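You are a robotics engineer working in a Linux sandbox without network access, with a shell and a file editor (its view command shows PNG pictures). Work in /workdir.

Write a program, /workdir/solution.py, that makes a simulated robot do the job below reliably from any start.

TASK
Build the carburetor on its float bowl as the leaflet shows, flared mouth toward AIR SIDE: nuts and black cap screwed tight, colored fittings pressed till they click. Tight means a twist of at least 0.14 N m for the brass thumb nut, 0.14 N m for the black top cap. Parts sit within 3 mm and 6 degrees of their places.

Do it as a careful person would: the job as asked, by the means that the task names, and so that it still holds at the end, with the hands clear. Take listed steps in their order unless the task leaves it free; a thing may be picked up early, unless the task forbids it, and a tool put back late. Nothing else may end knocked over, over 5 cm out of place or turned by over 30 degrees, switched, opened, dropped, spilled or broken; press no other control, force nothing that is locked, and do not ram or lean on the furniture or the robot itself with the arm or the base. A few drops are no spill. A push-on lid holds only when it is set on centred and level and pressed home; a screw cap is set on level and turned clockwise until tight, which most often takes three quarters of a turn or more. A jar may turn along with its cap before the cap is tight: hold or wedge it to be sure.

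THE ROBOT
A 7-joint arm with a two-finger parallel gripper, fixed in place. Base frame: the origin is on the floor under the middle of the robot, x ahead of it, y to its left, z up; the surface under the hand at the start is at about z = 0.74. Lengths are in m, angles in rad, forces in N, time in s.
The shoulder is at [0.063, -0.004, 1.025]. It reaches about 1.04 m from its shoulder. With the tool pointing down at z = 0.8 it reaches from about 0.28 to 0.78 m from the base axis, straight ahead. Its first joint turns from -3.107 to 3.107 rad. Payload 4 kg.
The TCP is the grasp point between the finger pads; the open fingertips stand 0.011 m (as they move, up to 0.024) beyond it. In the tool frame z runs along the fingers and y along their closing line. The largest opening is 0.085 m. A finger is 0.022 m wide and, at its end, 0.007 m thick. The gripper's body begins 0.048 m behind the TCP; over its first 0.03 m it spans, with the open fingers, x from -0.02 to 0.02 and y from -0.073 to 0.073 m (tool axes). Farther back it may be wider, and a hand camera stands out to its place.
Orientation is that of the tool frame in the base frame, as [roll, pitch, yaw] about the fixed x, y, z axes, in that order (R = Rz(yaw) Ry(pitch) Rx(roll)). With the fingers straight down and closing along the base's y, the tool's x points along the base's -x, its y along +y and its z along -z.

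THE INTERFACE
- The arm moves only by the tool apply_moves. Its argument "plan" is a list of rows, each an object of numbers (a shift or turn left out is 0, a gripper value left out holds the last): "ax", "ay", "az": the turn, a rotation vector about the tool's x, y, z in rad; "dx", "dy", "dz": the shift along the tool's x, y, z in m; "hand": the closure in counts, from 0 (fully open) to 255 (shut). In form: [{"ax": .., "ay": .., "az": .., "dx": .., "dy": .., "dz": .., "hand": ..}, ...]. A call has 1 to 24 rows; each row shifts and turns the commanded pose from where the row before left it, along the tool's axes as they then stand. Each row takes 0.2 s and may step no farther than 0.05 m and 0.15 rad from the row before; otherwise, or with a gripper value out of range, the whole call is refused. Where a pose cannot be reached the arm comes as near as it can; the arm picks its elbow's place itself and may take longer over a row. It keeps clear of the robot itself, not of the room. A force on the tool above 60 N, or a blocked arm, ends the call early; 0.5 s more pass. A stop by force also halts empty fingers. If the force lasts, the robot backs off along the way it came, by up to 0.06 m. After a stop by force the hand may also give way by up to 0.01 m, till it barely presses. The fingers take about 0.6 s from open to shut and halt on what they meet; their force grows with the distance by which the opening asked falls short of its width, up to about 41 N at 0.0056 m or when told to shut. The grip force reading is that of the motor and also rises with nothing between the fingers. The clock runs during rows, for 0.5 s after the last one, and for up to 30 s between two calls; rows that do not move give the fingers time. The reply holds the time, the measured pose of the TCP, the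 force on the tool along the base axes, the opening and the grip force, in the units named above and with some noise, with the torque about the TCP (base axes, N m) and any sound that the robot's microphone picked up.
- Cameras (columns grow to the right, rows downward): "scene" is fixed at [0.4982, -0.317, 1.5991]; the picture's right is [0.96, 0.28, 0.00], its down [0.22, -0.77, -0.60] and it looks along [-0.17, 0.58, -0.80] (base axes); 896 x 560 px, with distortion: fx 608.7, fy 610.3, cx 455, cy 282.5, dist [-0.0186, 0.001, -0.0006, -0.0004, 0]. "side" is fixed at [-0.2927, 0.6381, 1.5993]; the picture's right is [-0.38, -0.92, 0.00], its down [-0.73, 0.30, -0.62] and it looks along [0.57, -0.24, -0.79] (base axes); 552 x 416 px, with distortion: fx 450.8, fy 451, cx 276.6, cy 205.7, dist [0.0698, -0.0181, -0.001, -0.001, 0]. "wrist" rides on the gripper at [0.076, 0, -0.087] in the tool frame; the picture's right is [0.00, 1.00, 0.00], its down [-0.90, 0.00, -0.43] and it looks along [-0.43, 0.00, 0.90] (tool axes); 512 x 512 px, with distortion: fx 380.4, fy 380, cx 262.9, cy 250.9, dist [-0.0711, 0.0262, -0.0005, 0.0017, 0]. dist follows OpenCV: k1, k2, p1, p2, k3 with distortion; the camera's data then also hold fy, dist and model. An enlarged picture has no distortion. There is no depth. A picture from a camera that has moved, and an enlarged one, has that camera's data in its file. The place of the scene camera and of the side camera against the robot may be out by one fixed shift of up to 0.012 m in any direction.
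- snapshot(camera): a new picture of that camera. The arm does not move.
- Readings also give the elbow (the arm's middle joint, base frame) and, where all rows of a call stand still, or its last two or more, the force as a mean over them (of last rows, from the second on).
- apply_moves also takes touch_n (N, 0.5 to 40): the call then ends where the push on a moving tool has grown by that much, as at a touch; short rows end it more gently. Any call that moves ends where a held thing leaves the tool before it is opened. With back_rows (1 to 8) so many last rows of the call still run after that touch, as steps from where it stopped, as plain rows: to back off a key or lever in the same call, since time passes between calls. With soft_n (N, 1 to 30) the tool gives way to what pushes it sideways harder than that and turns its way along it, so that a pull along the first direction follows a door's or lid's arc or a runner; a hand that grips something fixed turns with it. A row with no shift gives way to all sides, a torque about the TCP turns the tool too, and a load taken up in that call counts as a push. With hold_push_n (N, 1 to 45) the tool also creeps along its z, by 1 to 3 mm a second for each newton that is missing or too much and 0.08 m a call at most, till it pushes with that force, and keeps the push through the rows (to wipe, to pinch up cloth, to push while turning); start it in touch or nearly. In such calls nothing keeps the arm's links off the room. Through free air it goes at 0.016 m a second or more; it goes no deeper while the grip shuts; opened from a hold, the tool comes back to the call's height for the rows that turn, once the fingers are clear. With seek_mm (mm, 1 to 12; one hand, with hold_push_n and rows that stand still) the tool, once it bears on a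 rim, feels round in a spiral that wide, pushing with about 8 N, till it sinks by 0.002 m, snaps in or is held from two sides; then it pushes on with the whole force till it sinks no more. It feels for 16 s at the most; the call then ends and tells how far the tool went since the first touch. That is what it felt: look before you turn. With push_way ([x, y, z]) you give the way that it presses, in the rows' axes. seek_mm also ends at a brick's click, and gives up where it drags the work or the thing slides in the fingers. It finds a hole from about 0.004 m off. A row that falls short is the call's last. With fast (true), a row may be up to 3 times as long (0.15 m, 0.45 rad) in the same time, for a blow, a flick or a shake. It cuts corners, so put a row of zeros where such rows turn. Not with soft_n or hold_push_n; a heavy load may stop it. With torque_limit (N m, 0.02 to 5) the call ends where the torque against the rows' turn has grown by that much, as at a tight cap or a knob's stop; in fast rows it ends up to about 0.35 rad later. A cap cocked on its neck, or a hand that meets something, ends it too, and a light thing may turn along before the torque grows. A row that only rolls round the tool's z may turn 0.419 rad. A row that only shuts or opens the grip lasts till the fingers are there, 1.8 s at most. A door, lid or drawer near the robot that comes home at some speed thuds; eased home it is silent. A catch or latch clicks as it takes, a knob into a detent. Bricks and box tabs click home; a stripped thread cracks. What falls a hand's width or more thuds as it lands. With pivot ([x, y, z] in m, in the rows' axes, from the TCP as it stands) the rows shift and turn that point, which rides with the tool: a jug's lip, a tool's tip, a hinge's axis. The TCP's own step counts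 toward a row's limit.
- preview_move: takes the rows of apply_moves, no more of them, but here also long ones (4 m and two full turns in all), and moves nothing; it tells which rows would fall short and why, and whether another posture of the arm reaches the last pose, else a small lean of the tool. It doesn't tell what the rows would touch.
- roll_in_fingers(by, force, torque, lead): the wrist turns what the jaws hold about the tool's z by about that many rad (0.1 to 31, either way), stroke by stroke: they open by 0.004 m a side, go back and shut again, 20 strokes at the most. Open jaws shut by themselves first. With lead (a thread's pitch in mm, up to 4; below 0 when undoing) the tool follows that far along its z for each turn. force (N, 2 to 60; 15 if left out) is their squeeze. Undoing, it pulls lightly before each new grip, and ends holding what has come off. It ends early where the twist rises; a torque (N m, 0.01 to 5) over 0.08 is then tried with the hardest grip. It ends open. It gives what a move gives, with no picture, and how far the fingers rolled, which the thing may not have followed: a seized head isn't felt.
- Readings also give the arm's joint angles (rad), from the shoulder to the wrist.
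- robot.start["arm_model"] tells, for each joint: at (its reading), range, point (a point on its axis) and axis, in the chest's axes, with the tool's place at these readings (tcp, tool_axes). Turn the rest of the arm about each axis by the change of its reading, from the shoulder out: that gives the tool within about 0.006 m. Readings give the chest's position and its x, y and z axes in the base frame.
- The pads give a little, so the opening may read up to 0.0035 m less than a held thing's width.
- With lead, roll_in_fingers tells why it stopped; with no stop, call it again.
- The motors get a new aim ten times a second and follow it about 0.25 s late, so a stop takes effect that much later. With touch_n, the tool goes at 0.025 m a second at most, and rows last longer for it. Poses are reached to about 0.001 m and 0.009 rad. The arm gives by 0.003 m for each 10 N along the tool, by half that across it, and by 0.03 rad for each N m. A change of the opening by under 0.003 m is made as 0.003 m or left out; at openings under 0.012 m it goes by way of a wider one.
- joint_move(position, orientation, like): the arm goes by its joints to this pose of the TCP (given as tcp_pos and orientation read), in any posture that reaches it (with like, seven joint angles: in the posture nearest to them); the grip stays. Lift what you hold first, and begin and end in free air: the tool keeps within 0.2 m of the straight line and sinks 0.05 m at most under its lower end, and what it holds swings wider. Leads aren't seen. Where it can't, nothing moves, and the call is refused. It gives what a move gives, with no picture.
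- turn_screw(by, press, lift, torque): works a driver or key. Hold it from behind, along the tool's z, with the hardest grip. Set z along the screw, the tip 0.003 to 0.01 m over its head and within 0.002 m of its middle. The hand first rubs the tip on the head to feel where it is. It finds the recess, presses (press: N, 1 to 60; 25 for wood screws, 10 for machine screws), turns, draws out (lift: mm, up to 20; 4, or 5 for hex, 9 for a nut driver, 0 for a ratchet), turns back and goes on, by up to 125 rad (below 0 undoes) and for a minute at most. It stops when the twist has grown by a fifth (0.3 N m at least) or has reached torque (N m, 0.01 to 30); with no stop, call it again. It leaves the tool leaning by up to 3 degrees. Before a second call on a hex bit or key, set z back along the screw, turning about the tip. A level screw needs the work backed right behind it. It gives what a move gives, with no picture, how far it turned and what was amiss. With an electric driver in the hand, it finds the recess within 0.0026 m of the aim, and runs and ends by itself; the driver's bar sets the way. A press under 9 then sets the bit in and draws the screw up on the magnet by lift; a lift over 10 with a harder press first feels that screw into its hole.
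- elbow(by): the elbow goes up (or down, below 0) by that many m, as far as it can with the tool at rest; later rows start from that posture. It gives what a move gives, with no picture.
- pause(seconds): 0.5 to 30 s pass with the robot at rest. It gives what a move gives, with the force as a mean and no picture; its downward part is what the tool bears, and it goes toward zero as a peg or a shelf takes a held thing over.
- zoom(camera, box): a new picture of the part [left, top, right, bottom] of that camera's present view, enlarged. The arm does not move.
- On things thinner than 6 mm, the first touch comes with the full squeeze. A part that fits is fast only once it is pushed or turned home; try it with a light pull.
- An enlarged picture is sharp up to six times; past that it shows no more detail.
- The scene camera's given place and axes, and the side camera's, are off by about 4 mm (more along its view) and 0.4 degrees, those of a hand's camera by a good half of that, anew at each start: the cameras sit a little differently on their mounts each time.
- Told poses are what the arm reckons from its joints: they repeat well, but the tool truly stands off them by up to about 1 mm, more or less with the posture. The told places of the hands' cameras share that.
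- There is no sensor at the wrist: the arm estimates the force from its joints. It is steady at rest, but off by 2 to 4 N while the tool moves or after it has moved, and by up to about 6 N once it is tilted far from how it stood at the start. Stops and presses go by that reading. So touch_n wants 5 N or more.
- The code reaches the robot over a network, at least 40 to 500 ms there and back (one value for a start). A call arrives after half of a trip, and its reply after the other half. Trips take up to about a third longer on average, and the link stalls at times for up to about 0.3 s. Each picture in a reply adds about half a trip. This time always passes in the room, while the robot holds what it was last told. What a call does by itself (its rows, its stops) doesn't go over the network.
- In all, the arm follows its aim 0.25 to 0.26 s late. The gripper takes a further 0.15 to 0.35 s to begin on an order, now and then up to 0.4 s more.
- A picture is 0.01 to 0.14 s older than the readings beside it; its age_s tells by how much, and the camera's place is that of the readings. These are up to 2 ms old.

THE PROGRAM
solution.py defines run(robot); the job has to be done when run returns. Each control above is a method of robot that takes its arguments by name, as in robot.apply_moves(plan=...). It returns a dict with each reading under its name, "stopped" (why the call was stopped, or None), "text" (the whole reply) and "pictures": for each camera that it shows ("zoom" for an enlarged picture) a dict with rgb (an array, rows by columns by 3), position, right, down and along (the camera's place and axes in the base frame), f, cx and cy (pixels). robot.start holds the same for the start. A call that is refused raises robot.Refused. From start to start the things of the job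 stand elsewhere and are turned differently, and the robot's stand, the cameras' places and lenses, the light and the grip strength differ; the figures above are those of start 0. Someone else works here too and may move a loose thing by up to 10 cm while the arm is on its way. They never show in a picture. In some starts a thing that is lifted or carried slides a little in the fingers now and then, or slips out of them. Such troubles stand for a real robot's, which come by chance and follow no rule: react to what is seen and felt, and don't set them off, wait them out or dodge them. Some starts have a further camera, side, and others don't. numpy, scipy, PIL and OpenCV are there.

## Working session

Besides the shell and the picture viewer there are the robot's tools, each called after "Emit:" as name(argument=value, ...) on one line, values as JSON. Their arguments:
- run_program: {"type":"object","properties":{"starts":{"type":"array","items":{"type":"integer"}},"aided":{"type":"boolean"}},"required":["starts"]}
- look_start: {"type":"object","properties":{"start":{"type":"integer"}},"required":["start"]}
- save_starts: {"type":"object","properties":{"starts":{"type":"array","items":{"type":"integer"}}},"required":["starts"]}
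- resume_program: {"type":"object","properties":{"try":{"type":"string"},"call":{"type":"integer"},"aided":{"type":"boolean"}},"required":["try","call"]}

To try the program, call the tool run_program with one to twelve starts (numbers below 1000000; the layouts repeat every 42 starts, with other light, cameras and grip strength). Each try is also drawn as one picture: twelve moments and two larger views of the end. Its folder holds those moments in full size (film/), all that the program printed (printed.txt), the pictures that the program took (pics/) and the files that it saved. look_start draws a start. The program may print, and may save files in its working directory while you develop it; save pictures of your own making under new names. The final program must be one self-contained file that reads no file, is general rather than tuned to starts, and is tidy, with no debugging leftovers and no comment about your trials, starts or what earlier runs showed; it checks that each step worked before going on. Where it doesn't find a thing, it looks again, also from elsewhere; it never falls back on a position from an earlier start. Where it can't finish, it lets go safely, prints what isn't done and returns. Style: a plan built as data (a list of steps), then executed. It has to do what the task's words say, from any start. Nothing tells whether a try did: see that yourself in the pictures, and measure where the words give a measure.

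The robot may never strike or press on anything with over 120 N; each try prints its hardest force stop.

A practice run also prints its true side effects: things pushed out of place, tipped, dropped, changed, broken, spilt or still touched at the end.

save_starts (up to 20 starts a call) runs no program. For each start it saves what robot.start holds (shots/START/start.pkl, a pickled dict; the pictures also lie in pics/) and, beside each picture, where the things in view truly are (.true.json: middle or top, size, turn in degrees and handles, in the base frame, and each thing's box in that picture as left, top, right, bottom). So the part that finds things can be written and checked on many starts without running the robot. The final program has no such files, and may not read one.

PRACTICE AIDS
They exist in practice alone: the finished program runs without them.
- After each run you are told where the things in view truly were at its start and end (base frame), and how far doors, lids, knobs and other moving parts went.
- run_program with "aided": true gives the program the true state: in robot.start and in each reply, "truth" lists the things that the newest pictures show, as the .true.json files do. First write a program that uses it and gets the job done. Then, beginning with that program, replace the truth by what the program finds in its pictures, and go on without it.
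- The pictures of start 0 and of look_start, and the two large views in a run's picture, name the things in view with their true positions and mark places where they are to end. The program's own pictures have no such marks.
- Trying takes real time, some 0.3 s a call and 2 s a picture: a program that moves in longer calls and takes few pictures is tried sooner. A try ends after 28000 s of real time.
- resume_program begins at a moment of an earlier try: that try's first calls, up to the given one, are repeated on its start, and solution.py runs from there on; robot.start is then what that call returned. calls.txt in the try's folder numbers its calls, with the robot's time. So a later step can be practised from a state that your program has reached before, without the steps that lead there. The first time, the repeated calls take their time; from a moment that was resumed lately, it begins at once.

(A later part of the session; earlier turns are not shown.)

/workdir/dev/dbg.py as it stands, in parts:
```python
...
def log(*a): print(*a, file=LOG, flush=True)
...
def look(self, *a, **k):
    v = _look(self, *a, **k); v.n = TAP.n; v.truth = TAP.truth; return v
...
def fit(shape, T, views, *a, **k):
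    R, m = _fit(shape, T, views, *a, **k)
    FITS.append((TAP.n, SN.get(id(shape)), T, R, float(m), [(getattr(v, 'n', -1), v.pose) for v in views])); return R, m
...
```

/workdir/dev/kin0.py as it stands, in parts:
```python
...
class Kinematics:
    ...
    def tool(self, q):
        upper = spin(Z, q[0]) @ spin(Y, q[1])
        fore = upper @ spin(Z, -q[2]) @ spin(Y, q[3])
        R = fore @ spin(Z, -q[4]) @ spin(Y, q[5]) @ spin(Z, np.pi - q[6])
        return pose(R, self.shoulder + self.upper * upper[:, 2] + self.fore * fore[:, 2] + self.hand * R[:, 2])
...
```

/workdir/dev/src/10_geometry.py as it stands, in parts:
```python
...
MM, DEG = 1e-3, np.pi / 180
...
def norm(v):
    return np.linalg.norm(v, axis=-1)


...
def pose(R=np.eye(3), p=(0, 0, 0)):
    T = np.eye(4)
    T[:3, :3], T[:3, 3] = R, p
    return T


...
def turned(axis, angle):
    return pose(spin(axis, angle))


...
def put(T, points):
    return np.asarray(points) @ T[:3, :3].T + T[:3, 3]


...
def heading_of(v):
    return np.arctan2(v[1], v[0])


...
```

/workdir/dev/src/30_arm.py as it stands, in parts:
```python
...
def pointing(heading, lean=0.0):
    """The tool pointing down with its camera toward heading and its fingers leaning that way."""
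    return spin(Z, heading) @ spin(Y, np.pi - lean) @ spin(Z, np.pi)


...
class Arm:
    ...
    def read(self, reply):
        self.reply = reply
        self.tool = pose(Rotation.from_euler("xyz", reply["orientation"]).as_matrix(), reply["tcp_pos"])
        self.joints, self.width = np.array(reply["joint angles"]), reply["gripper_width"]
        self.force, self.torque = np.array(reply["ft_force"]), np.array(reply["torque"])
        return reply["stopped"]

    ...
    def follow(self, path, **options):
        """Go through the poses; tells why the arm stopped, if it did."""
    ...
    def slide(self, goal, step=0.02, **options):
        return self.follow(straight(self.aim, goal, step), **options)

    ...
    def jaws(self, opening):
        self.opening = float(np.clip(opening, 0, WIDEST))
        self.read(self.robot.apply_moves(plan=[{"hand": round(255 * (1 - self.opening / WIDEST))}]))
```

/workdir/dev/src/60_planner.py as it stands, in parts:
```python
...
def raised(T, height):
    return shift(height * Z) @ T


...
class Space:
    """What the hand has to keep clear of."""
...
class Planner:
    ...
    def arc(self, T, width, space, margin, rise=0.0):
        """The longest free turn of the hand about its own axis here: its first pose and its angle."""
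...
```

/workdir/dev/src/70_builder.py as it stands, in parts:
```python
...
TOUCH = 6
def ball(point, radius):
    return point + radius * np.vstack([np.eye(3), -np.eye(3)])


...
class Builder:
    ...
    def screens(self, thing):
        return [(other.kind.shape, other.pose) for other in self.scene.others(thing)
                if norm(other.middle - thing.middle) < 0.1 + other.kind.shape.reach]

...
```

```bash
cd /workdir && cat dev/src/70_builder.py; echo -----; cat dev/mk.py dev/dbg.py
```

```text
# ------------------------------------------------------------------ the work

SURVEY = [(0, 0), (-25, 0), (-50, 0), (-40, 1), (-15, 1), (15, 1), (40, 1), (50, 0), (25, 0)]
SEARCH_ORDER = [GASKET, BODY, CAP, FLOAT, BOOT, CHOKE, INLET, NUT, VENT, NEEDLE, SPRING, SLIDE]
TOUCH = 6


def ball(point, radius):
    return point + radius * np.vstack([np.eye(3), -np.eye(3)])


class Lost(Trouble):
    """A part is not where it was."""


class Builder:
    def __init__(self, robot):
        self.robot, self.arm, self.scene = robot, Arm(robot), Scene()
        self.camera, self.planner = Camera(self.arm), Planner(self.arm, self.scene)
        self.held, self.hold, self.heading = None, None, 0.0

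    # ---- moving

    def hand(self):
        """The hand's shape, with what it holds."""
        hand = Shape()
        hand.blocks = list(hand_shape(round(max(self.arm.width, self.arm.opening), 3)).blocks)
        if self.held:
            corners = put(inv(self.hold), self.held.kind.shape.corners) / MM
            hand.block(None, corners.min(0), corners.max(0))
        return hand

    def moved(self, stopped):
        """Check a move through free air."""
        if self.held:
            self.held.pose = self.arm.tool @ inv(self.hold)
            if self.arm.width < self.grip - 5 * MM:
                part, self.held = self.held, None
                raise Lost(f"the {part.kind.name} slipped out of the fingers")
        if stopped:
            raise Trouble(f"the arm was stopped: {stopped}")

    def travel(self, goal):
        for T in self.planner.route(goal, self.hand(), self.held):
            self.moved(self.arm.go(T))

    # ---- looking

    def screens(self, thing):
        return [(other.kind.shape, other.pose) for other in self.scene.others(thing)
                if norm(other.middle - thing.middle) < 0.1 + other.kind.shape.reach]

    def views_of(self, points, count, distance):
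        """Enlarged pictures of the points, from sides that differ."""
        middle, space, hand = points.mean(0), Space(self.scene), self.hand()
        choices = list(product(np.arange(-150, 151, 30) * DEG, (-0.2, 0, 0.2, 0.445, 0.7, 0.95), (0, 0.05, 0.12)))
        tools = np.array([self.camera.gaze(middle, self.arm.outward(middle) + turn, lean, distance + more) for turn, lean, more in choices])
        rays = (tools @ self.camera.mount)[:, :3, 2]
        cost = self.arm.solve(tools)[1] + 4 * np.array(choices)[:, 2] + 0.5 * abs(between(rays, -Z) - 0.45)
        round_about = space.points - middle
        round_about = round_about[(norm(round_about) > norm(points - middle).max()) & (norm(round_about) < distance)]
        views, fresh = [], 1 - 0.1 * between(tools[:, :3, 0], self.arm.tool[:3, 0])
        while len(views) < count and np.isfinite(cost.min()):
            k = (cost - fresh).argmin()
            cost[k] = np.inf
            hidden = (round_about @ rays[k] < 0) & (norm(np.cross(round_about, rays[k])) < 12 * MM)
            if hidden.any() or not space.clear([tools[k]], hand, 0.015):
                continue
            self.travel(tools[k])
            views.append(self.camera.look(points))
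            apart = between(rays, rays[k]) + 0.3 * between(tools[:, :3, 0], tools[k, :3, 0])
            fresh = apart if len(views) == 1 else np.minimum(fresh, apart)
        if not views:
            raise Trouble("there is no place to look from")
        return views

    def sweep(self, aside=0.0):
        """Pictures of the whole table from high above."""
        views = []
        for turn, far in SURVEY:
            heading = self.heading + (turn + aside) * DEG
            T = self.camera.gaze(level(heading) * (0.55 + 0.25 * far) + self.scene.table * Z, heading, 0.445 + 0.3 * far, 0.5 + 0.05 * far)
            if self.scene.things:
                self.travel(T)
            else:
                self.moved(self.arm.go(T))
            views.append(self.camera.look())
        self.camera.tone = self.scene.find_table(views)
        for view in views:
            view.tone = self.camera.tone
        return views

    def fixed_views(self):
        views = [View(self.robot.snapshot(camera=name)["pictures"][name]) for name in self.robot.start["pictures"] if name != "wrist"]
        for view in views:
            view.tone = self.scene.find_table([view])
        return views

    def measure(self, thing, views, slack=4, reaches=(4, 3, 2, 1.5, 1, 0.7, 0.5)):
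        """Fit a thing at rest to the views; gives the share of its edges that were met."""
        upright = thing.kind.sides == 0 and abs(thing.pose[2, 2]) > 0.9
        tilt = 3 * bool(upright and thing.kind.peg)
        thing.pose, met = fit(thing.kind.shape, thing.pose, views, (slack, slack, 0.4, tilt, tilt, 0 if upright else 2.5 * slack),
                              screens=self.screens(thing), reaches=reaches)
        return met

    def add(self, kind, views):
        found = self.scene.spot(kind, views, self.scene.things)
        if not found:
            return None
        self.scene.things.append(found[0])
        self.measure(found[0], views, reaches=(4, 3, 2, 1.5))
        if kind is GASKET and found[0].pose[2, 3] > self.scene.table + 7 * MM and not self.scene.the(CRADLE):
            self.scene.things.append(Thing(CRADLE, raised(found[0].pose, -CRADLE_TOP * MM), loose=False))
        return found[0]

    def calibrate(self, bowl):
        """Measure the bowl, the table's height and the camera's error together; then see which side has the label."""
        views = self.views_of(bowl.corners, 7, 0.25)
        bowl.pose, met = fit(BOWL.shape, bowl.pose, views, (5, 5, 3, 0, 0, 3), mount=self.camera.error,
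                             reaches=(6, 5, 4, 3, 2, 1.5, 1, 1, 0.7, 0.5, 0.5))
        if met < 0.6:
            raise Trouble("the float bowl could not be measured")
        self.scene.table = bowl.pose[2, 3]
        shades = []
        for T in (bowl.pose, bowl.pose @ turned(Z, np.pi)):
            label, wood = (put(T, grid(xs, [-45], np.arange(7, 16, 2)) * MM) for xs in (np.arange(-28, 29), np.r_[-70:-40, 40:70]))
            facing = [view for view in views if unit(view.pose[:3, 3] - label.mean(0)) @ T[:3, 1] < -0.08]
            shade = [np.median(view.sample(view.tint[..., 2], view.pixels(label))) - np.median(view.sample(view.tint[..., 2], view.pixels(wood))) for view in facing]
            shades.append(np.median(shade) if shade else -0.3)
        if shades[1] < shades[0]:
            bowl.pose = bowl.pose @ turned(Z, np.pi)
        self.note("shades", shades)

    def note(self, *words):
        pass

    def survey(self):
        scene = self.scene
        for name, picture in self.robot.start["pictures"].items():
            if name != "wrist":
                scene.find_table([View(picture)])
        self.heading = heading_of(scene.top[norm(scene.top[:, :2]) < 0.9].mean(0))
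        self.arm.slide(raised(self.arm.aim, 0.05))
        views = self.sweep()
        fixed = self.fixed_views()
        bowl = self.add(BOWL, views)
        if not bowl:
            raise Trouble("the float bowl was not found")
        bowl.loose = False
        scene.carve([(view, 6 * MM) for view in views] + [(view, 20 * MM) for view in fixed])
        self.calibrate(bowl)
        for view in views:
            view.pose = view.told @ twist(self.camera.error)
        for _ in range(2):
            scene.things += filter(None, [scene.find_stand(views + fixed, views)])
        rack = self.add(RACK, views)
        if rack:
            rack.loose = False
            if rack.pose[:3, 0] @ bowl.pose[:3, 0] < 0:
                rack.pose = rack.pose @ turned(Z, np.pi)
        for kind in SEARCH_ORDER:
            for _ in range(sum(step.kind is kind for step in PLAN)):
                self.add(kind, views)
        scene.carve([(view, 6 * MM) for view in views] + [(view, 20 * MM) for view in fixed])

    def examine(self, thing):
        """Look at a loose part closely and mend its pose; tells whether it is there."""
        kind, others = thing.kind, self.scene.others(thing)
        views = self.views_of(ball(thing.middle, kind.shape.reach + 8 * MM), 2, 0.18 + kind.shape.reach)
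        poses = [thing.pose] + [guess.pose for guess in self.scene.match_at(views[0], views[0].pixels(thing.middle), kind, others)]
        poses += [swung(T, kind.shape, np.pi) for T in poses if kind.sides == 1 or kind.sides == 0 and abs(T[2, 2]) < 0.9]
        first, scores = thing.pose, []
        for T in poses:
            thing.pose = T
            met = self.measure(thing, views)
            scores.append((met * self.scene.likeness(thing, views, others), met, thing.pose))
        thing.score, _, thing.pose = max(scores, key=lambda entry: entry[0])
        self.note("examine", kind.name, [(round(float(s), 2), round(float(m), 2), round(T[2, 2], 1)) for s, m, T in scores])
        if thing.score < 0.25:
            thing.pose = first
        return thing.score >= 0.25

    def find(self, kind):
        """A loose part of this kind, measured from close by."""
        known = sorted((thing for thing in self.scene.things if thing.kind is kind and thing.loose), key=lambda thing: -thing.score)
        if known and self.examine(known[0]):
            return known[0]
        if known:
            self.scene.things.remove(known[0])
        for aside in (0, 12, -12):
            views = self.sweep(aside)
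            tried = []
            for thing in self.scene.spot(kind, views, self.scene.things):
                if len(tried) < 3 and all(norm(thing.middle - other) > 0.02 for other in tried):
                    tried.append(thing.middle)
                    self.scene.things.append(thing)
                    if self.examine(thing):
                        return thing
                    self.scene.things.remove(thing)
        raise Trouble(f"the {kind.name} was not found")

    def confirm(self, thing):
        """Measure a part once more from where the hand is."""
        view, before = self.camera.look(thing.corners), thing.pose
        met = self.measure(thing, [view], 1.5, (2, 1.5, 1, 0.7, 0.5))
        self.note("confirm", round(float(met), 2), (thing.middle - put(before, thing.kind.shape.middle)) / MM)
        if met < 0.4:
            thing.pose = before
            raise Lost(f"the {thing.kind.name} is no longer at its place")

    def measure_hold(self, view):
        """Measure how the held part sits in the fingers."""
        part = self.held
        part.pose, met = fit(part.kind.shape, view.tool @ inv(self.hold), [view], (1.5, 0.5, 0.5, 0.5, 3, 0.5), view.tool[:3, :3],
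                             reaches=(2, 1.5, 1, 0.7, 0.5, 0.4))
        self.note("hold", round(float(met), 2), untwist(inv(view.tool) @ part.pose @ self.hold) / np.repeat((MM, DEG), 3))
        self.hold = inv(part.pose) @ view.tool

    # ---- handling

    def pick(self, thing, grasp):
        arm = self.arm
        arm.jaws(grasp.width + SPARE)
        self.travel(backed(thing.pose @ grasp.pose, HOVER))
        self.confirm(thing)
        self.moved(arm.slide(backed(thing.pose @ grasp.pose, 0.6 * HOVER)))
        arm.slide(thing.pose @ grasp.pose, 3 * MM, touch_n=TOUCH)
        self.confirm(thing)
        off = put(inv(arm.tool), thing.middle) - put(inv(grasp.pose), thing.kind.shape.middle)
        self.note("off", off / MM)
        arm.jaws(grasp.width - thing.kind.squeeze * MM)
        if abs(arm.width - grasp.width) > 5 * MM:
            raise Lost(f"the fingers missed the {thing.kind.name}")
        self.held, self.hold, self.grip = thing, grasp.pose @ shift(-off * (1, 0, 1)), arm.width
        for T in self.planner.way_out(thing, arm.aim):
            self.moved(arm.slide(T, 6 * MM))
        self.measure_hold(self.camera.look(thing.corners))

    def line_up(self, place):
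        """Bring the held part just over its place; gives its pose there, and how far over that it is to be let go."""
        part, space = self.held, Space(self.scene, self.held)
        ways = (self.planner.delivery(place, self.hold, self.grip, space, margin) for margin in (2 * MM, 0.8 * MM, 0))
        seat, height = next(filter(None, ways), (None, None))
        if seat is None:
            raise Trouble(f"no free way to put the {part.kind.name} down")
        self.travel(raised(seat @ self.hold, place.entry + 15 * MM))
        for gap in (4 * MM, 2 * MM):
            view = self.camera.look(np.vstack([part.corners, ball(seat[:3, 3] + place.entry * Z, 30 * MM)]))
            self.measure_hold(view)
            if place.onto:
                before = place.onto.pose
                met = self.measure(place.onto, [view], 0.6, (1.5, 1, 0.7, 0.5))
                seat = place.onto.pose @ inv(before) @ seat
                self.note("onto", round(float(met), 2), (seat - before @ inv(place.onto.pose) @ seat)[:3, 3] / MM)
            self.moved(self.arm.slide(raised(seat @ self.hold, place.entry + gap), 5 * MM))
        return seat, height

    def over(self, seat):
        """How far the held part is over its seat."""
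        return (self.arm.tool @ inv(self.hold) - seat)[2, 3]

    def let_go(self, T):
        arm, part = self.arm, self.held
        arm.jaws(self.grip + 8 * MM)
        part.pose, part.score, self.held = T, 1, None
        self.moved(arm.slide(backed(arm.aim, 45 * MM), 8 * MM))

    def put_down(self, place):
        seat, height = self.line_up(place)
        self.arm.slide(raised(seat @ self.hold, height), 1.5 * MM, touch_n=TOUCH)
        self.note("over", self.over(seat) / MM)
        self.let_go(seat)

    def press(self, seat):
        arm = self.arm
        for force in (12, 20, 30, 40):
            arm.slide(raised(seat @ self.hold, -force / 3 * MM - 2 * MM), 1 * MM, touch_n=force)
            self.note("pressed", self.over(seat) / MM, arm.force)
            if "click" in arm.reply["text"]:
                break
            arm.slide(raised(arm.aim, 0.3 * MM * abs(arm.force[2])))

    def screw(self, seat):
        arm, part = self.arm, self.held
        for stroke in range(14):
            first, angle = self.planner.arc(arm.aim, self.grip, Space(self.scene, part), 2 * MM)
            angle -= np.unwrap([0, heading_of((inv(first) @ arm.aim)[:3, 0])])[1] if stroke == 0 else 0
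            count = int(np.ceil(angle / 0.2))
            start = arm.aim
            stopped = arm.follow([start @ turned(Z, angle * (k + 1) / count) for k in range(count)], hold_push_n=4, torque_limit=0.2)
            self.note("stroke", angle / DEG, self.over(seat) / MM, arm.torque, stopped)
            self.camera.look(part.corners)
            if stopped:
                break
            arm.jaws(self.grip + 7 * MM)
            back = [arm.aim @ turned(Z, -angle * (k + 1) / count) for k in range(count)]
            arm.follow(back)
            arm.jaws(0)

    def mount(self, step, place):
        seat, height = self.line_up(place)
        part = self.held
        self.arm.slide(raised(seat @ self.hold, height or -3 * MM), 1.5 * MM, touch_n=TOUCH)
        self.note("over", self.over(seat) / MM)
        if step.way == "press":
            self.press(seat)
        if step.way == "screw":
            self.screw(seat)
        self.let_go(seat)
        part.loose = False
        self.check(step, part)

    def check(self, step, part):
        views = self.views_of(part.corners, 2, 0.18 + part.kind.shape.reach)
        T, met = fit(part.kind.shape, part.pose, views, (1.5, 1.5, 4, 1, 1, 3 * bool(part.kind.sides)), screens=self.screens(part), reaches=(4, 3, 2, 1.5, 1, 0.7, 0.5))
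        self.note("check", round(float(met), 2), untwist(inv(part.pose) @ T) / np.repeat((MM, DEG), 3))
        if part.kind is BODY:
            part.pose = T

    def do(self, step):
        for _ in range(6):
            part = self.find(step.kind)
            move = self.planner.next_move(part, step)
            if not move:
                raise Trouble(f"no free way to take the {step.kind.name}")
            grasp, place = move
            self.note("grasp", grasp.key)
            try:
                self.pick(part, grasp)
                if place.onto and place.onto.kind is step.onto:
                    return self.mount(step, place)
                self.put_down(place)
            except Lost as trouble:
                print(f"{step.name}: {trouble}")
                self.arm.slide(backed(self.arm.aim, 45 * MM))
        raise Trouble(f"{step.name} did not work")


def run(robot):
    builder = Builder(robot)
    builder.survey()
    for step in PLAN:
        builder.do(step)
-----
"mk.py [-r RUN STEP] [-l LAST] [-x extra.py]"
import sys,glob,base64,pickle,zlib
a=sys.argv[1:]; src=''.join(open(f).read() for f in sorted(glob.glob('/workdir/dev/src/*.py')))
state,first,last='',0,99
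if '-r' in a:
    i=a.index('-r'); run=glob.glob('/workdir/runs/%s*'%a[i+1])[0]; first=int(a[i+2]) if a[i+2].isdigit() else 0; raw=open(run+('/step%02d.state'%first if a[i+2].isdigit() else '/%s.state'%a[i+2]),'rb').read(); state=base64.b64encode(raw).decode()
    print(run,'call',pickle.loads(zlib.decompress(raw))['n'])
if '-l' in a: last=int(a[a.index('-l')+1])
extra=open(a[a.index('-x')+1]).read() if '-x' in a else ''
open('/workdir/solution.py','w').write(src+'\n'+extra+open('/workdir/dev/dbg.py').read()+'FIRST, LAST, STATE = %d, %d, %r\n'%(first,last,state))


# ======== development harness
import pickle, base64, zlib, traceback, os, time
np.set_printoptions(precision=1, suppress=True, linewidth=200)
LOG = open('log.txt', 'w')
def log(*a): print(*a, file=LOG, flush=True)
KN = {k.name: k for k in list(globals().values()) if isinstance(k, Kind)}
SN = {id(k.shape): k.name.split()[-1] if k is not CAP else 'topcap' for k in KN.values()}
class Tap:
    def __init__(s, robot, start=None, n=0): s.r = robot; s.start = start or robot.start; s.Refused = robot.Refused; s.n = n; s.truth = []; s.pics = 0
    def __getattr__(s, name):
        def call(**kw):
            try: r = getattr(s.r, name)(**kw)
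            except s.Refused as e: s.n += 1; log('  %d %s REFUSED %s' % (s.n, name, str(e)[:150])); raise
            s.n += 1
            if r.get('truth'): s.truth = r['truth']
            if name in ('zoom', 'snapshot'): return r
            o = {k: v for k, v in kw.items() if k not in ('plan', 'position', 'orientation', 'like')}
            if 'plan' in kw: o['n'] = len(kw['plan']); o.update({'hand': kw['plan'][0]['hand']} if 'hand' in kw['plan'][0] else {})
            extra = {k: v for k, v in r.items() if k not in KNOWN and not k.startswith('stopped')}
            log('  %d %s %s z=%.1f F=%s tz=%.3f w=%.1f g=%.0f %s %s' % (s.n, name[:5], o, (r['tcp_pos'][2] - .74) * 1000, np.array(r['ft_force']), r['torque'][2], r['gripper_width'] * 1000, r['grasp_force'], (r['stopped'] or '').replace('the force on the tool changed by as much as was asked','TOUCH').split('; the commanded')[0][:140], extra or ''))
            return r
        return call
KNOWN = {'stopped', 'text', 'time', 'tcp_pos', 'orientation', 'ft_force', 'torque', 'gripper_width', 'grasp_force', 'joint angles', 'elbow', 'pictures', 'truth', 'chest position', 'chest axes', 'mean force', "joints allow a turn about the tool's z of"}
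_fit, _look, _spot = fit, Camera.look, Scene.spot
FITS = []
def look(self, *a, **k):
    v = _look(self, *a, **k); v.n = TAP.n; v.truth = TAP.truth; return v
Camera.look = look
def fit(shape, T, views, *a, **k):
    R, m = _fit(shape, T, views, *a, **k)
    FITS.append((TAP.n, SN.get(id(shape)), T, R, float(m), [(getattr(v, 'n', -1), v.pose) for v in views])); return R, m
import re
Builder.note = lambda self, *w: log('#', re.sub(r'np.float\d+\(([^)]*)\)', r'\1', ' '.join('%.2f' % x if isinstance(x, (float, np.floating)) else str(x) for x in w)))
def save(b, name):
    st = dict(n=TAP.n, held=b.held and b.scene.things.index(b.held), things=[(t.kind.name, t.pose, t.score, t.loose) for t in b.scene.things], scene={k: v for k, v in vars(b.scene).items() if k != 'things'},
              cam={k: v for k, v in vars(b.camera).items() if k not in ('arm', 'first')}, arm={k: v for k, v in vars(b.arm).items() if k not in ('robot', 'reply')},
              own={k: v for k, v in vars(b).items() if k not in ('robot', 'arm', 'scene', 'camera', 'planner', 'held') and isinstance(v, (int, float, str, np.ndarray, type(None)))},
              start={k: ({c: {q: (x[:, :, :] * 0 if q == 'rgb' else x) for q, x in p.items()} for c, p in v.items()} if k == 'pictures' else v) for k, v in TAP.start.items() if k != 'truth'})
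    open(name + '.state', 'wb').write(zlib.compress(pickle.dumps(st)))
def tell(b, kind):
    B = b.scene.the(BOWL).pose
    for t in TAP.truth:
        if t['name'].split()[-1] == kind.name.split()[-1] and norm(np.array(t['centre']) - B[:3, 3]) < .2:
            log('# truth', t['name'], put(inv(B), t['centre'])[:2] / MM, 'z', [round((z - .74) * 1000) for z in t['foot_top_z']], 'tilt', t['tilt'])
_do, _survey = Builder.do, Builder.survey
def do(self, step, *a, **k):
    n = PLAN.index(step)
    if n < FIRST: return
    log('==', n, step.name, 'call', TAP.n, 'cpu %.0f' % time.process_time()); save(self, 'step%02d' % n)
    if n > LAST: raise SystemError('end of test')
    try: return _do(self, step, *a, **k)
    finally: tell(self, step.kind)
def survey(self):
    if not STATE:
        _survey(self); B = inv(self.scene.the(BOWL).pose)
        log('error', self.camera.error * 1000, 'table %.4f' % self.scene.table, 'clutter', len(self.scene.clutter))
        for t in self.scene.things: log('thing', t.kind.name, '%.2f' % t.score, put(B, t.middle) / MM, 'up %.1f' % t.pose[2, 2], '%.0f' % (heading_of((B @ t.pose)[:3, 0]) / DEG))
        return
    st = ST; self.scene.things = [Thing(KN[k], *r) for k, *r in st['things']]
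    vars(self.scene).update(st['scene']); vars(self.camera).update(st['cam']); vars(self.arm).update(st['arm']); vars(self).update(st['own'])
    self.held = None if st.get('held') is None else self.scene.things[st['held']]
    if 'experiment' in globals(): experiment(self); raise SystemError
Builder.do, Builder.survey = do, survey
_line_up = Builder.line_up
def line_up(self, place):
    r = _line_up(self, place); self.seat_ = r[0]; save(self, 'line%d' % TAP.n); return r
Builder.line_up = line_up
_run = run
def run(robot):
    global TAP, ST
    ST = pickle.loads(zlib.decompress(base64.b64decode(STATE))) if STATE else None
    TAP = Tap(robot, ST and ST['start'], ST['n'] if ST else 0)
    try: _run(TAP)
    except SystemError: pass
    except Exception: log(traceback.format_exc()); print(traceback.format_exc()[-300:])
    pickle.dump(FITS, open('fits.pkl', 'wb')); log('cpu %.0f' % time.process_time(), 'calls', TAP.n)
```

```bash
cd /workdir && cat dev/exp/nut1.py dev/exp/nut2.py; ls runs; ls runs/016_start0; tail -40 runs/016_start0/log.txt; cat start0/pics/*.true.json 2>/dev/null | head -c 600; ls shots/0 shots/0/pics
```

```text
def nutz(b, part, seat):
    v = b.camera.look(put(seat, ball(.02 * Z, .03)))
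    res = []
    for dz in (0, 3, 6):
        T, m = fit(part.kind.shape, raised(seat, dz * MM), [v], (.3, .3, 5, .3, .3, 0), screens=b.screens(part))
        res.append((round(float(m), 2), round(float((T - seat)[2, 3] / MM), 2)))
    t = [t for t in TAP.truth if t['name'].split()[-1] == part.kind.name.split()[-1] and norm(np.array(t['centre'][:2]) - seat[:2, 3]) < .01]
    log('# nut', max(res), [(x['foot_top_z'][0], x['yaw'], x['tilt']) for x in t])
    return max(res)[1] * MM
def screw(self, seat):
    arm, part = self.arm, self.held
    first, angle = self.planner.arc(arm.aim, self.grip, Space(self.scene, part), 2 * MM)
    base = first @ inv(raised(seat, self.over(seat)))  # unused
    rel = first[2, 3] - seat[2, 3] - self.over(seat)
    h = nutz(self, part, seat)
    for stroke in range(16):
        count = int(np.ceil(angle / 0.2)); start = arm.aim
        stopped = arm.follow([start @ turned(Z, angle * (k + 1) / count) for k in range(count)], hold_push_n=4, torque_limit=0.25)
        arm.jaws(self.grip + 7 * MM)
        h = nutz(self, part, seat)
        if stopped: break
        goal = first.copy(); goal[2, 3] = seat[2, 3] + h + rel
        arm.slide(goal)
        arm.jaws(0)
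    raise SystemError
Builder.screw = screw
def nutz(b, part, seat):
    aim = b.arm.aim; v = b.camera.look(put(seat, ball(.02 * Z, .03))); off = (v.tool - aim)[:3, 3] / MM; b.arm.aim = aim
    res = []
    for dz in (0, 3, 6):
        T, m = fit(part.kind.shape, raised(seat, dz * MM), [v], (.3, .3, 5, .3, .3, 0), screens=b.screens(part))
        res.append((round(float(m), 2), round(float((T - seat)[2, 3] / MM), 2)))
    t = [t for t in TAP.truth if t['name'].split()[-1] == part.kind.name.split()[-1] and norm(np.array(t['centre'][:2]) - seat[:2, 3]) < .01]
    log('# nut', max(res), [(x['foot_top_z'][0], x['yaw'], x['tilt']) for x in t], 'off', off)
    return max(res)[1] * MM
def experiment(self):
    arm, part, seat = self.arm, self.held, self.seat_
    arm.slide(raised(seat @ self.hold, -3 * MM), 1.5 * MM, touch_n=TOUCH)
    h = nutz(self, part, seat)
    first, angle = self.planner.arc(arm.aim, self.grip, Space(self.scene, part), 2 * MM)
    first = pose(pointing(heading_of(first[:3, 0])), (*seat[:2, 3], first[2, 3])); rel = first[2, 3] - h
    angle = 110 * DEG
    for stroke in range(30):
        count = 10; start = first.copy(); start[2, 3] = rel + h
        stopped = arm.follow([raised(start @ turned(Z, angle * (k + 1) / count), -(1.5 if stroke < 2 else .4) * MM * (k + 1) / count) for k in range(count)], torque_limit=0.25)
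        if stopped and h < 1.5 * MM: break
        arm.jaws(self.grip + 7 * MM)
        h = nutz(self, part, seat) if stroke % 3 == 0 or stopped else h - .3 * MM
        start[2, 3] = rel + h
        arm.slide(start)
        arm.jaws(0)
    save(self, 'tight')
    for k in range(14):
        arm.follow([arm.aim @ turned(Z, 3 * DEG)] * 4); nutz(self, part, seat); log('# hand yaw %.1f' % (heading_of(arm.tool[:3, 0]) / DEG), arm.torque * 100)
    log(arm.reply['text'])
002_start1
004_start1
005_start13
006_start1
007_start2
007_start24
008_start17
009_start17
010_start17
010_start20
010_start22
010_start29
010_start3
010_start9
011_start2
011_start29
012_start0
013_start0
014_start0
015_start0
016_start0
calls.txt
film
film.png
fits.pkl
log.txt
pics
printed.txt
solution.py
tight.state
# nut (0.99, -0.45) [(0.8, -78.0, 0)] off [-0.1  0.6 -0.4]
# hand yaw 136.8 [-42.  -6.  27.]
  305 apply {'n': 4} z=102.0 F=[-1.4  1.  -0.5] tz=0.260 w=21.6 g=41  
# nut (0.98, -0.35) [(0.8, -78.0, 0)] off [-0.1  0.6 -0.3]
# hand yaw 133.6 [  5. -24.  26.]
  307 apply {'n': 4} z=102.0 F=[-2.2  1.5  2.4] tz=0.290 w=21.6 g=40  
# nut (0.99, 0.09) [(0.8, -79.0, 0)] off [-0.1  0.8 -0.4]
# hand yaw 130.9 [-18. -14.  29.]
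  309 apply {'n': 4} z=101.9 F=[-2.   1.2  1.6] tz=0.340 w=22.0 g=41  
# nut (0.98, -0.22) [(0.8, -79.0, 0)] off [ 0.2  0.4 -0.5]
# hand yaw 127.6 [-17.  -8.  34.]
  311 apply {'n': 4} z=101.9 F=[-2.1  1.4  1.8] tz=0.150 w=22.0 g=41  
# nut (0.99, -0.24) [(0.8, -79.0, 0)] off [-0.   1.  -0.5]
# hand yaw 124.6 [-19.  -6.  15.]
  313 apply {'n': 4} z=101.8 F=[-0.8  1.9  1.3] tz=0.130 w=22.0 g=41  
# nut (0.97, -0.43) [(0.8, -79.0, 0)] off [ 0.1  0.3 -0.7]
# hand yaw 121.5 [-29.   8.  13.]
  315 apply {'n': 4} z=101.8 F=[-1.6  0.2  1. ] tz=0.150 w=22.0 g=41  
# nut (0.98, 0.2) [(0.8, -79.0, 0)] off [ 0.3  0.3 -0.4]
# hand yaw 118.5 [ -9. -20.  15.]
  317 apply {'n': 4} z=101.8 F=[-3.1  1.4 -0.5] tz=0.040 w=21.6 g=41  
# nut (0.98, 0.04) [(0.8, -79.0, 0)] off [ 0.2  0.9 -0.7]
# hand yaw 115.5 [  6. -52.   4.]
  319 apply {'n': 4} z=101.8 F=[-0.1  0.3  0.4] tz=0.060 w=21.6 g=41  
# nut (0.99, -0.02) [(0.8, -79.0, 0)] off [ 0.5  0.3 -0.7]
# hand yaw 112.4 [-14.  -4.   6.]
time: 715.1
tcp_pos: [0.3895, 0.4596, 0.8418]
orientation: [3.142, 0.004, 1.962]
ft_force: [-0.1, 0.3, 0.4]
mean force: [-0.85, 0.39, 0.66]
torque: [-0.14, -0.04, 0.06]
gripper_width: 0.0216
grasp_force: 40.9
joint angles: [1.087, 0.801, 0.258, 1.347, -0.213, 1.023, 1.169]
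elbow: [0.2061, 0.2659, 1.317]
joints allow a turn about the tool's z of: [4.712, -2.618]
chest position: [0.0002, -0.0001, 1.0247]
chest axes: [[1.0, 0.0, 0.0], [0.0, 1.0, 0.0], [0.0, 0.0, 1.0]]
cpu 2 calls 320
shots/0:
pics
start.pkl

shots/0/pics:
000_scene.json
000_scene.png
000_scene.true.json
000_side.json
000_side.png
000_side.true.json
000_wrist.json
000_wrist.png
000_wrist.true.json
```

View /workdir/start0/pics/000_scene.png

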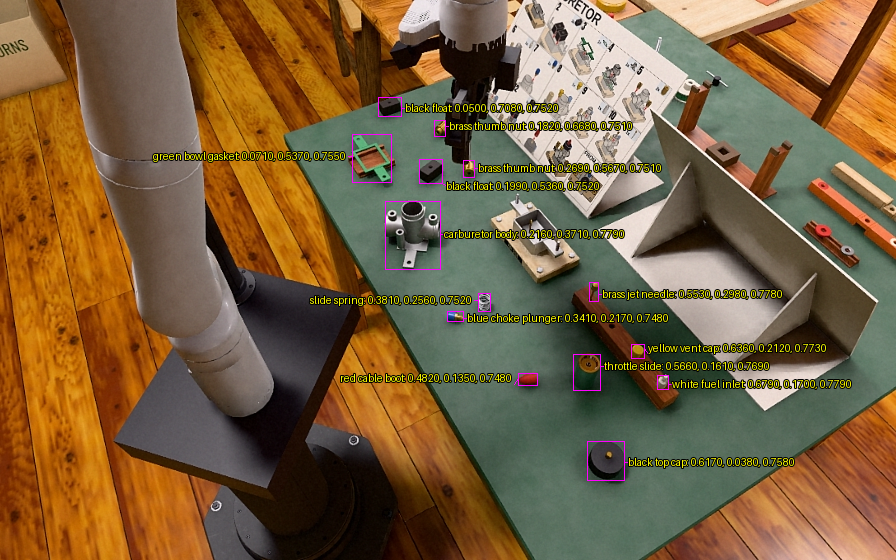

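```bash
cd /workdir && cat > dev/exp/nut3.py <<'EOF'
def nutz(b, part, seat):
    aim = b.arm.aim; v = b.camera.look(put(seat, ball(.02 * Z, .03))); off = (v.tool - aim)[:3, 3] / MM
    res = []
    for dz in (0, 3, 6):
        T, m = fit(part.kind.shape, raised(seat, dz * MM), [v], (.3, .3, 5, .3, .3, 0), screens=b.screens(part))
        res.append((round(float(m), 2), round(float((T - seat)[2, 3] / MM), 2)))
    t = [t for t in TAP.truth if t['name'].split()[-1] == part.kind.name.split()[-1] and norm(np.array(t['centre'][:2]) - seat[:2, 3]) < .01]
    log('# nut', max(res), [(x['foot_top_z'][0], x['yaw'], x['tilt']) for x in t], 'hand', (v.tool - seat)[:3, 3] / MM, 'yaw %.1f' % (heading_of(v.tool[:3, 0]) / DEG))
    return max(res)[1] * MM
def experiment(self):
    arm, part, seat = self.arm, self.held, self.seat_
    arm.slide(raised(seat @ self.hold, -3 * MM), 1.5 * MM, touch_n=TOUCH)
    h = nutz(self, part, seat)
    first, angle = self.planner.arc(arm.aim, self.grip, Space(self.scene, part), 2 * MM)
    log('arc', heading_of(first[:3, 0]) / DEG, angle / DEG, 'hold', self.hold[:3, 3] / MM)
    arm.slide(arm.aim @ turned(Z, 30 * DEG))
    for by in (0.5, 1.0, 2.0, 4.0, 31, 10):
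        t0 = arm.reply['time']
        r = self.robot.roll_in_fingers(by=by, force=15, lead=1.0, torque=0.3); arm.read(r)
        log('dt', r['time'] - t0, r['text'].split('time:')[0], r['text'].split('chest axes')[1][50:])
        nutz(self, part, seat)
EOF
python3 dev/mk.py -r 014 line202 -x exp/nut3.py 2>&1 || (cd dev && python3 mk.py -r 014 line202 -x exp/nut3.py)
```

```text
/workdir/runs/014_start0 call 202
Traceback (most recent call last):
  File "/workdir/dev/mk.py", line 9, in <module>
    extra=open(a[a.index('-x')+1]).read() if '-x' in a else ''
          ~~~~^^^^^^^^^^^^^^^^^^^^
FileNotFoundError: [Errno 2] No such file or directory: 'exp/nut3.py'
/workdir/runs/014_start0 call 202
```

Emit:
resume_program(try="014_start0", call=202, aided=true)

```text
start 0: the program ran to its end; ended at 624 s after 15 calls; force stops 0; side effects: carb body is still touched; picture: runs/017_start0/film.png
truly, at the start (base frame, m): black float middle [0.199, 0.536, 0.752], turned -26.0 degrees; black float middle [0.05, 0.708, 0.752], turned -46.0 degrees; green bowl gasket middle [0.071, 0.537, 0.755], turned -45.0 degrees; carburetor body middle [0.216, 0.371, 0.779], turned -81.0 degrees; throttle slide middle [0.566, 0.161, 0.769], turned 58.0 degrees; brass jet needle middle [0.553, 0.298, 0.778], turned -45.0 degrees; slide spring middle [0.381, 0.256, 0.752], turned 115.0 degrees; brass thumb nut middle [0.269, 0.567, 0.751], turned 107.0 degrees; brass thumb nut middle [0.182, 0.668, 0.751], turned -107.0 degrees; black top cap middle [0.617, 0.038, 0.758], turned -176.0 degrees; red cable boot middle [0.482, 0.135, 0.748], turned -155.0 degrees; blue choke plunger middle [0.341, 0.217, 0.748], turned -100.0 degrees; yellow vent cap middle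 [0.636, 0.212, 0.773], turned -45.0 degrees; white fuel inlet middle [0.679, 0.17, 0.779], turned -45.0 degrees
truly, at the end (base frame, m): green bowl gasket middle [0.435, 0.413, 0.793], turned -45.0 degrees; carburetor body middle [0.434, 0.412, 0.834], turned -45.0 degrees; throttle slide middle [0.566, 0.161, 0.769], turned 58.0 degrees; brass jet needle middle [0.553, 0.298, 0.778], turned -45.0 degrees; slide spring middle [0.381, 0.256, 0.752], turned 115.0 degrees; brass thumb nut middle [0.39, 0.459, 0.818], turned 133.0 degrees; brass thumb nut middle [0.182, 0.668, 0.751], turned -107.0 degrees; black top cap middle [0.617, 0.038, 0.758], turned -176.0 degrees; red cable boot middle [0.482, 0.135, 0.748], turned -155.0 degrees; blue choke plunger middle [0.341, 0.217, 0.748], turned -100.0 degrees; yellow vent cap middle [0.636, 0.212, 0.773], turned -45.0 degrees; white fuel inlet middle [0.679, 0.17, 0.779], turned -45.0 degrees; carburetor leaflet middle [0.438, 0.718, 0.873], turned -44.0 degrees; tip-up leaflet middle [0.761, 0.4, 0.873], turned 135.0 degrees
```

```bash
cd /workdir && cat runs/017_start0/log.txt; cat runs/017_start0/printed.txt
```

```text
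  203 apply {'touch_n': 6, 'n': 14} z=105.2 F=[-2.   1.  -0.7] tz=0.150 w=22.0 g=40 stopped in row 13: TOUCH 
# nut (0.91, 5.82) [(0.806, -85.0, 0)] hand [-1.5 -0.3 46.6] yaw -175.8
arc -164.21182100453134 119.99999999999999 hold [ 0.3  1.5 41.6]
  205 apply {'n': 4} z=105.1 F=[-0.4  1.6 -0.3] tz=0.110 w=22.0 g=41  
  206 roll_ {'by': 0.5, 'force': 15, 'lead': 1.0, 'torque': 0.3} z=105.1 F=[-2.   0.  -0.2] tz=0.150 w=32.8 g=0  {'fingers rolled': 0.506, 'strokes': 1}
dt 5.399999999999977  0]]
fingers rolled: 0.506
strokes: 1
# nut (0.97, 5.86) [(0.806, -144.0, 0)] hand [-1.1 -0.1 46.5] yaw 125.6
  208 roll_ {'by': 1.0, 'force': 15, 'lead': 1.0, 'torque': 0.3} z=105.2 F=[-3.4  4.7  0.5] tz=0.120 w=32.4 g=0  {'fingers rolled': 0.995, 'strokes': 1}
dt 7.199999999999989  0.0, 1.0]]
fingers rolled: 0.995
strokes: 1
# nut (0.98, 6.0) [(0.806, 159.0, 0)] hand [-2.1  1.  46.6] yaw 68.3
  210 roll_ {'by': 2.0, 'force': 15, 'lead': 1.0, 'torque': 0.3} z=105.1 F=[-2.5  2.1  0.1] tz=0.120 w=32.8 g=0  {'fingers rolled': 2.007, 'strokes': 2}
dt 8.700000000000045  0]]
fingers rolled: 2.007
strokes: 2
# nut (0.96, 5.76) [(0.805, 44.0, 0)] hand [-0.8 -0.8 46.4] yaw -46.8
  212 roll_ {'by': 4.0, 'force': 15, 'lead': 1.0, 'torque': 0.3} z=106.8 F=[-1.8 -0.1  0.2] tz=0.090 w=32.8 g=0  {'fingers rolled': 3.997, 'strokes': 3}
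dt 20.399999999999977  0]]
fingers rolled: 3.997
strokes: 3
# nut (0.99, 4.83) [(0.805, 175.0, 0)] hand [-1.  -0.7 48.2] yaw -94.5
  214 roll_ {'by': 31, 'force': 15, 'lead': 1.0, 'torque': 0.3} z=107.9 F=[-2.9  1.2  1.1] tz=0.030 w=32.4 g=0  {'fingers rolled': 13.265, 'strokes': 5}
dt 59.89999999999998  0]]
fingers rolled: 13.265
strokes: 5
# nut (0.99, 2.42) [(0.803, 134.0, 0)] hand [-1.5 -0.4 49.3] yaw -135.0
  216 roll_ {'by': 10, 'force': 15, 'lead': 1.0, 'torque': 0.3} z=136.2 F=[-1.7  0.6  4.3] tz=0.040 w=86.0 g=1 TOUCH {'fingers rolled': 0.0, 'strokes': 0}
dt 33.89999999999998  0.0, 1.0]]
stopped: the force on the tool changed by as much as was asked; the commanded pose is now the measured one
fingers rolled: 0.0
strokes: 0
# nut (1.0, 3.22) [(0.803, 133.0, 0)] hand [-0.9  0.1 77.9] yaw 47.0
cpu 1 calls 217
```

View /workdir/runs/017_start0/film.png

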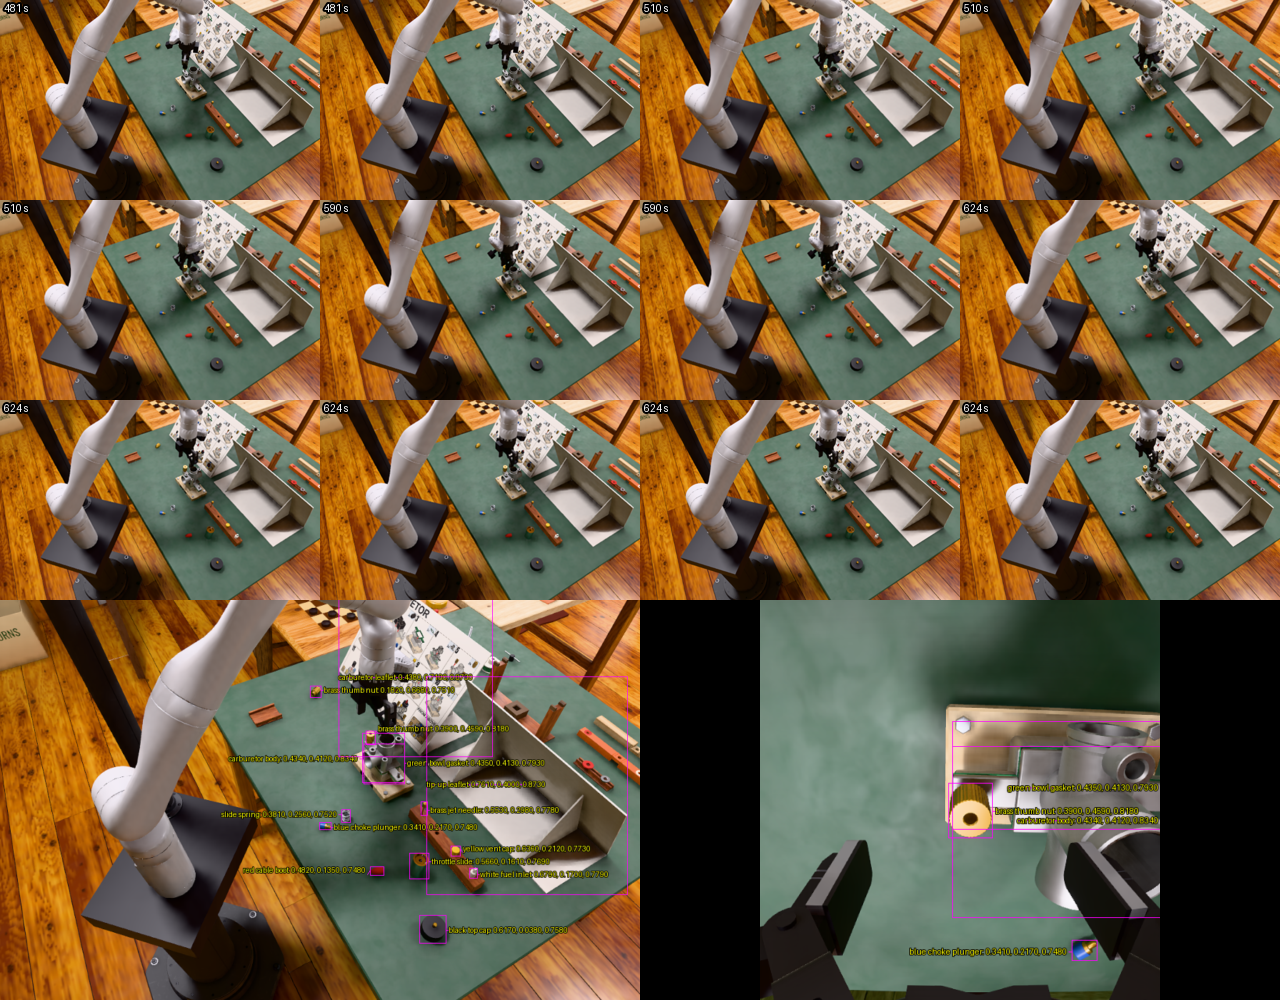

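```bash
cd /workdir && python3 - <<'EOF'
s=open('dev/exp/nut3.py').read().split('def experiment')[0]
open('dev/exp/nut4.py','w').write(s+'''
def experiment(self):
    arm, part, seat = self.arm, self.held, self.seat_
    arm.jaws(self.grip + 7 * MM); nutz(self, part, seat)
    first, angle = self.planner.arc(arm.aim, self.grip, Space(self.scene, part), 2 * MM)
    first = pose(pointing(heading_of(first[:3, 0])), (*seat[:2, 3], seat[2, 3] + 39 * MM))
    for shut, limit in ((0, .1), (0, .15), (0, .2), (1, .15), (1, .2), (1, .25), (1, .3), (1, .4), (1, .5), (1, .7)):
        arm.slide(first)
        if shut: arm.jaws(0)
        stopped = arm.follow([first @ turned(Z, 3 * DEG * (k + 1)) for k in range(20)], torque_limit=limit)
        tz = []
        for k in range(4): tz.append(self.robot.r.pause(seconds=.5)['torque'][2])
        log('#', shut, limit, tz)
        if shut: arm.jaws(self.grip + 7 * MM); nutz(self, part, seat)
    log('undo')
    for limit in (.1, .15, .2, .25, .3):
        arm.slide(first @ turned(Z, 1)); arm.jaws(0)
        stopped = arm.follow([first @ turned(Z, 1 - 1.5 * DEG * (k + 1)) for k in range(20)], torque_limit=limit)
        arm.jaws(self.grip + 7 * MM); nutz(self, part, seat)
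''')
EOF
python3 dev/mk.py -r 016 tight -x dev/exp/nut4.py
```

```text
/workdir/runs/016_start0 call 292
```

Emit:
resume_program(try="016_start0", call=292, aided=true)

```text
start 0: the program ran to its end; ended at 866 s after 108 calls; force stops 0; side effects: none; picture: runs/018_start0/film.png
truly, at the start (base frame, m): black float middle [0.199, 0.536, 0.752], turned -26.0 degrees; black float middle [0.05, 0.708, 0.752], turned -46.0 degrees; green bowl gasket middle [0.071, 0.537, 0.755], turned -45.0 degrees; carburetor body middle [0.216, 0.371, 0.779], turned -81.0 degrees; throttle slide middle [0.566, 0.161, 0.769], turned 58.0 degrees; brass jet needle middle [0.553, 0.298, 0.778], turned -45.0 degrees; slide spring middle [0.381, 0.256, 0.752], turned 115.0 degrees; brass thumb nut middle [0.269, 0.567, 0.751], turned 107.0 degrees; brass thumb nut middle [0.182, 0.668, 0.751], turned -107.0 degrees; black top cap middle [0.617, 0.038, 0.758], turned -176.0 degrees; red cable boot middle [0.482, 0.135, 0.748], turned -155.0 degrees; blue choke plunger middle [0.341, 0.217, 0.748], turned -100.0 degrees; yellow vent cap middle [0.636, 0.212, 0.773], turned -45.0 degrees; white fuel inlet middle [0.679, 0.17, 0.779], turned -45.0 degrees
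truly, at the end (base frame, m): green bowl gasket middle [0.435, 0.414, 0.794], turned -45.0 degrees; carburetor body middle [0.434, 0.412, 0.834], turned -45.0 degrees; throttle slide middle [0.566, 0.161, 0.769], turned 58.0 degrees; brass jet needle middle [0.553, 0.298, 0.778], turned -45.0 degrees; slide spring middle [0.381, 0.256, 0.752], turned 115.0 degrees; brass thumb nut middle [0.39, 0.459, 0.815], turned -79.0 degrees; brass thumb nut middle [0.182, 0.668, 0.751], turned -107.0 degrees; black top cap middle [0.617, 0.038, 0.758], turned -176.0 degrees; red cable boot middle [0.482, 0.135, 0.748], turned -155.0 degrees; blue choke plunger middle [0.341, 0.217, 0.748], turned -100.0 degrees; yellow vent cap middle [0.636, 0.212, 0.773], turned -45.0 degrees; white fuel inlet middle [0.679, 0.17, 0.779], turned -45.0 degrees; carburetor leaflet middle [0.438, 0.718, 0.873], turned -44.0 degrees; tip-up leaflet middle [0.761, 0.4, 0.873], turned 135.0 degrees
```

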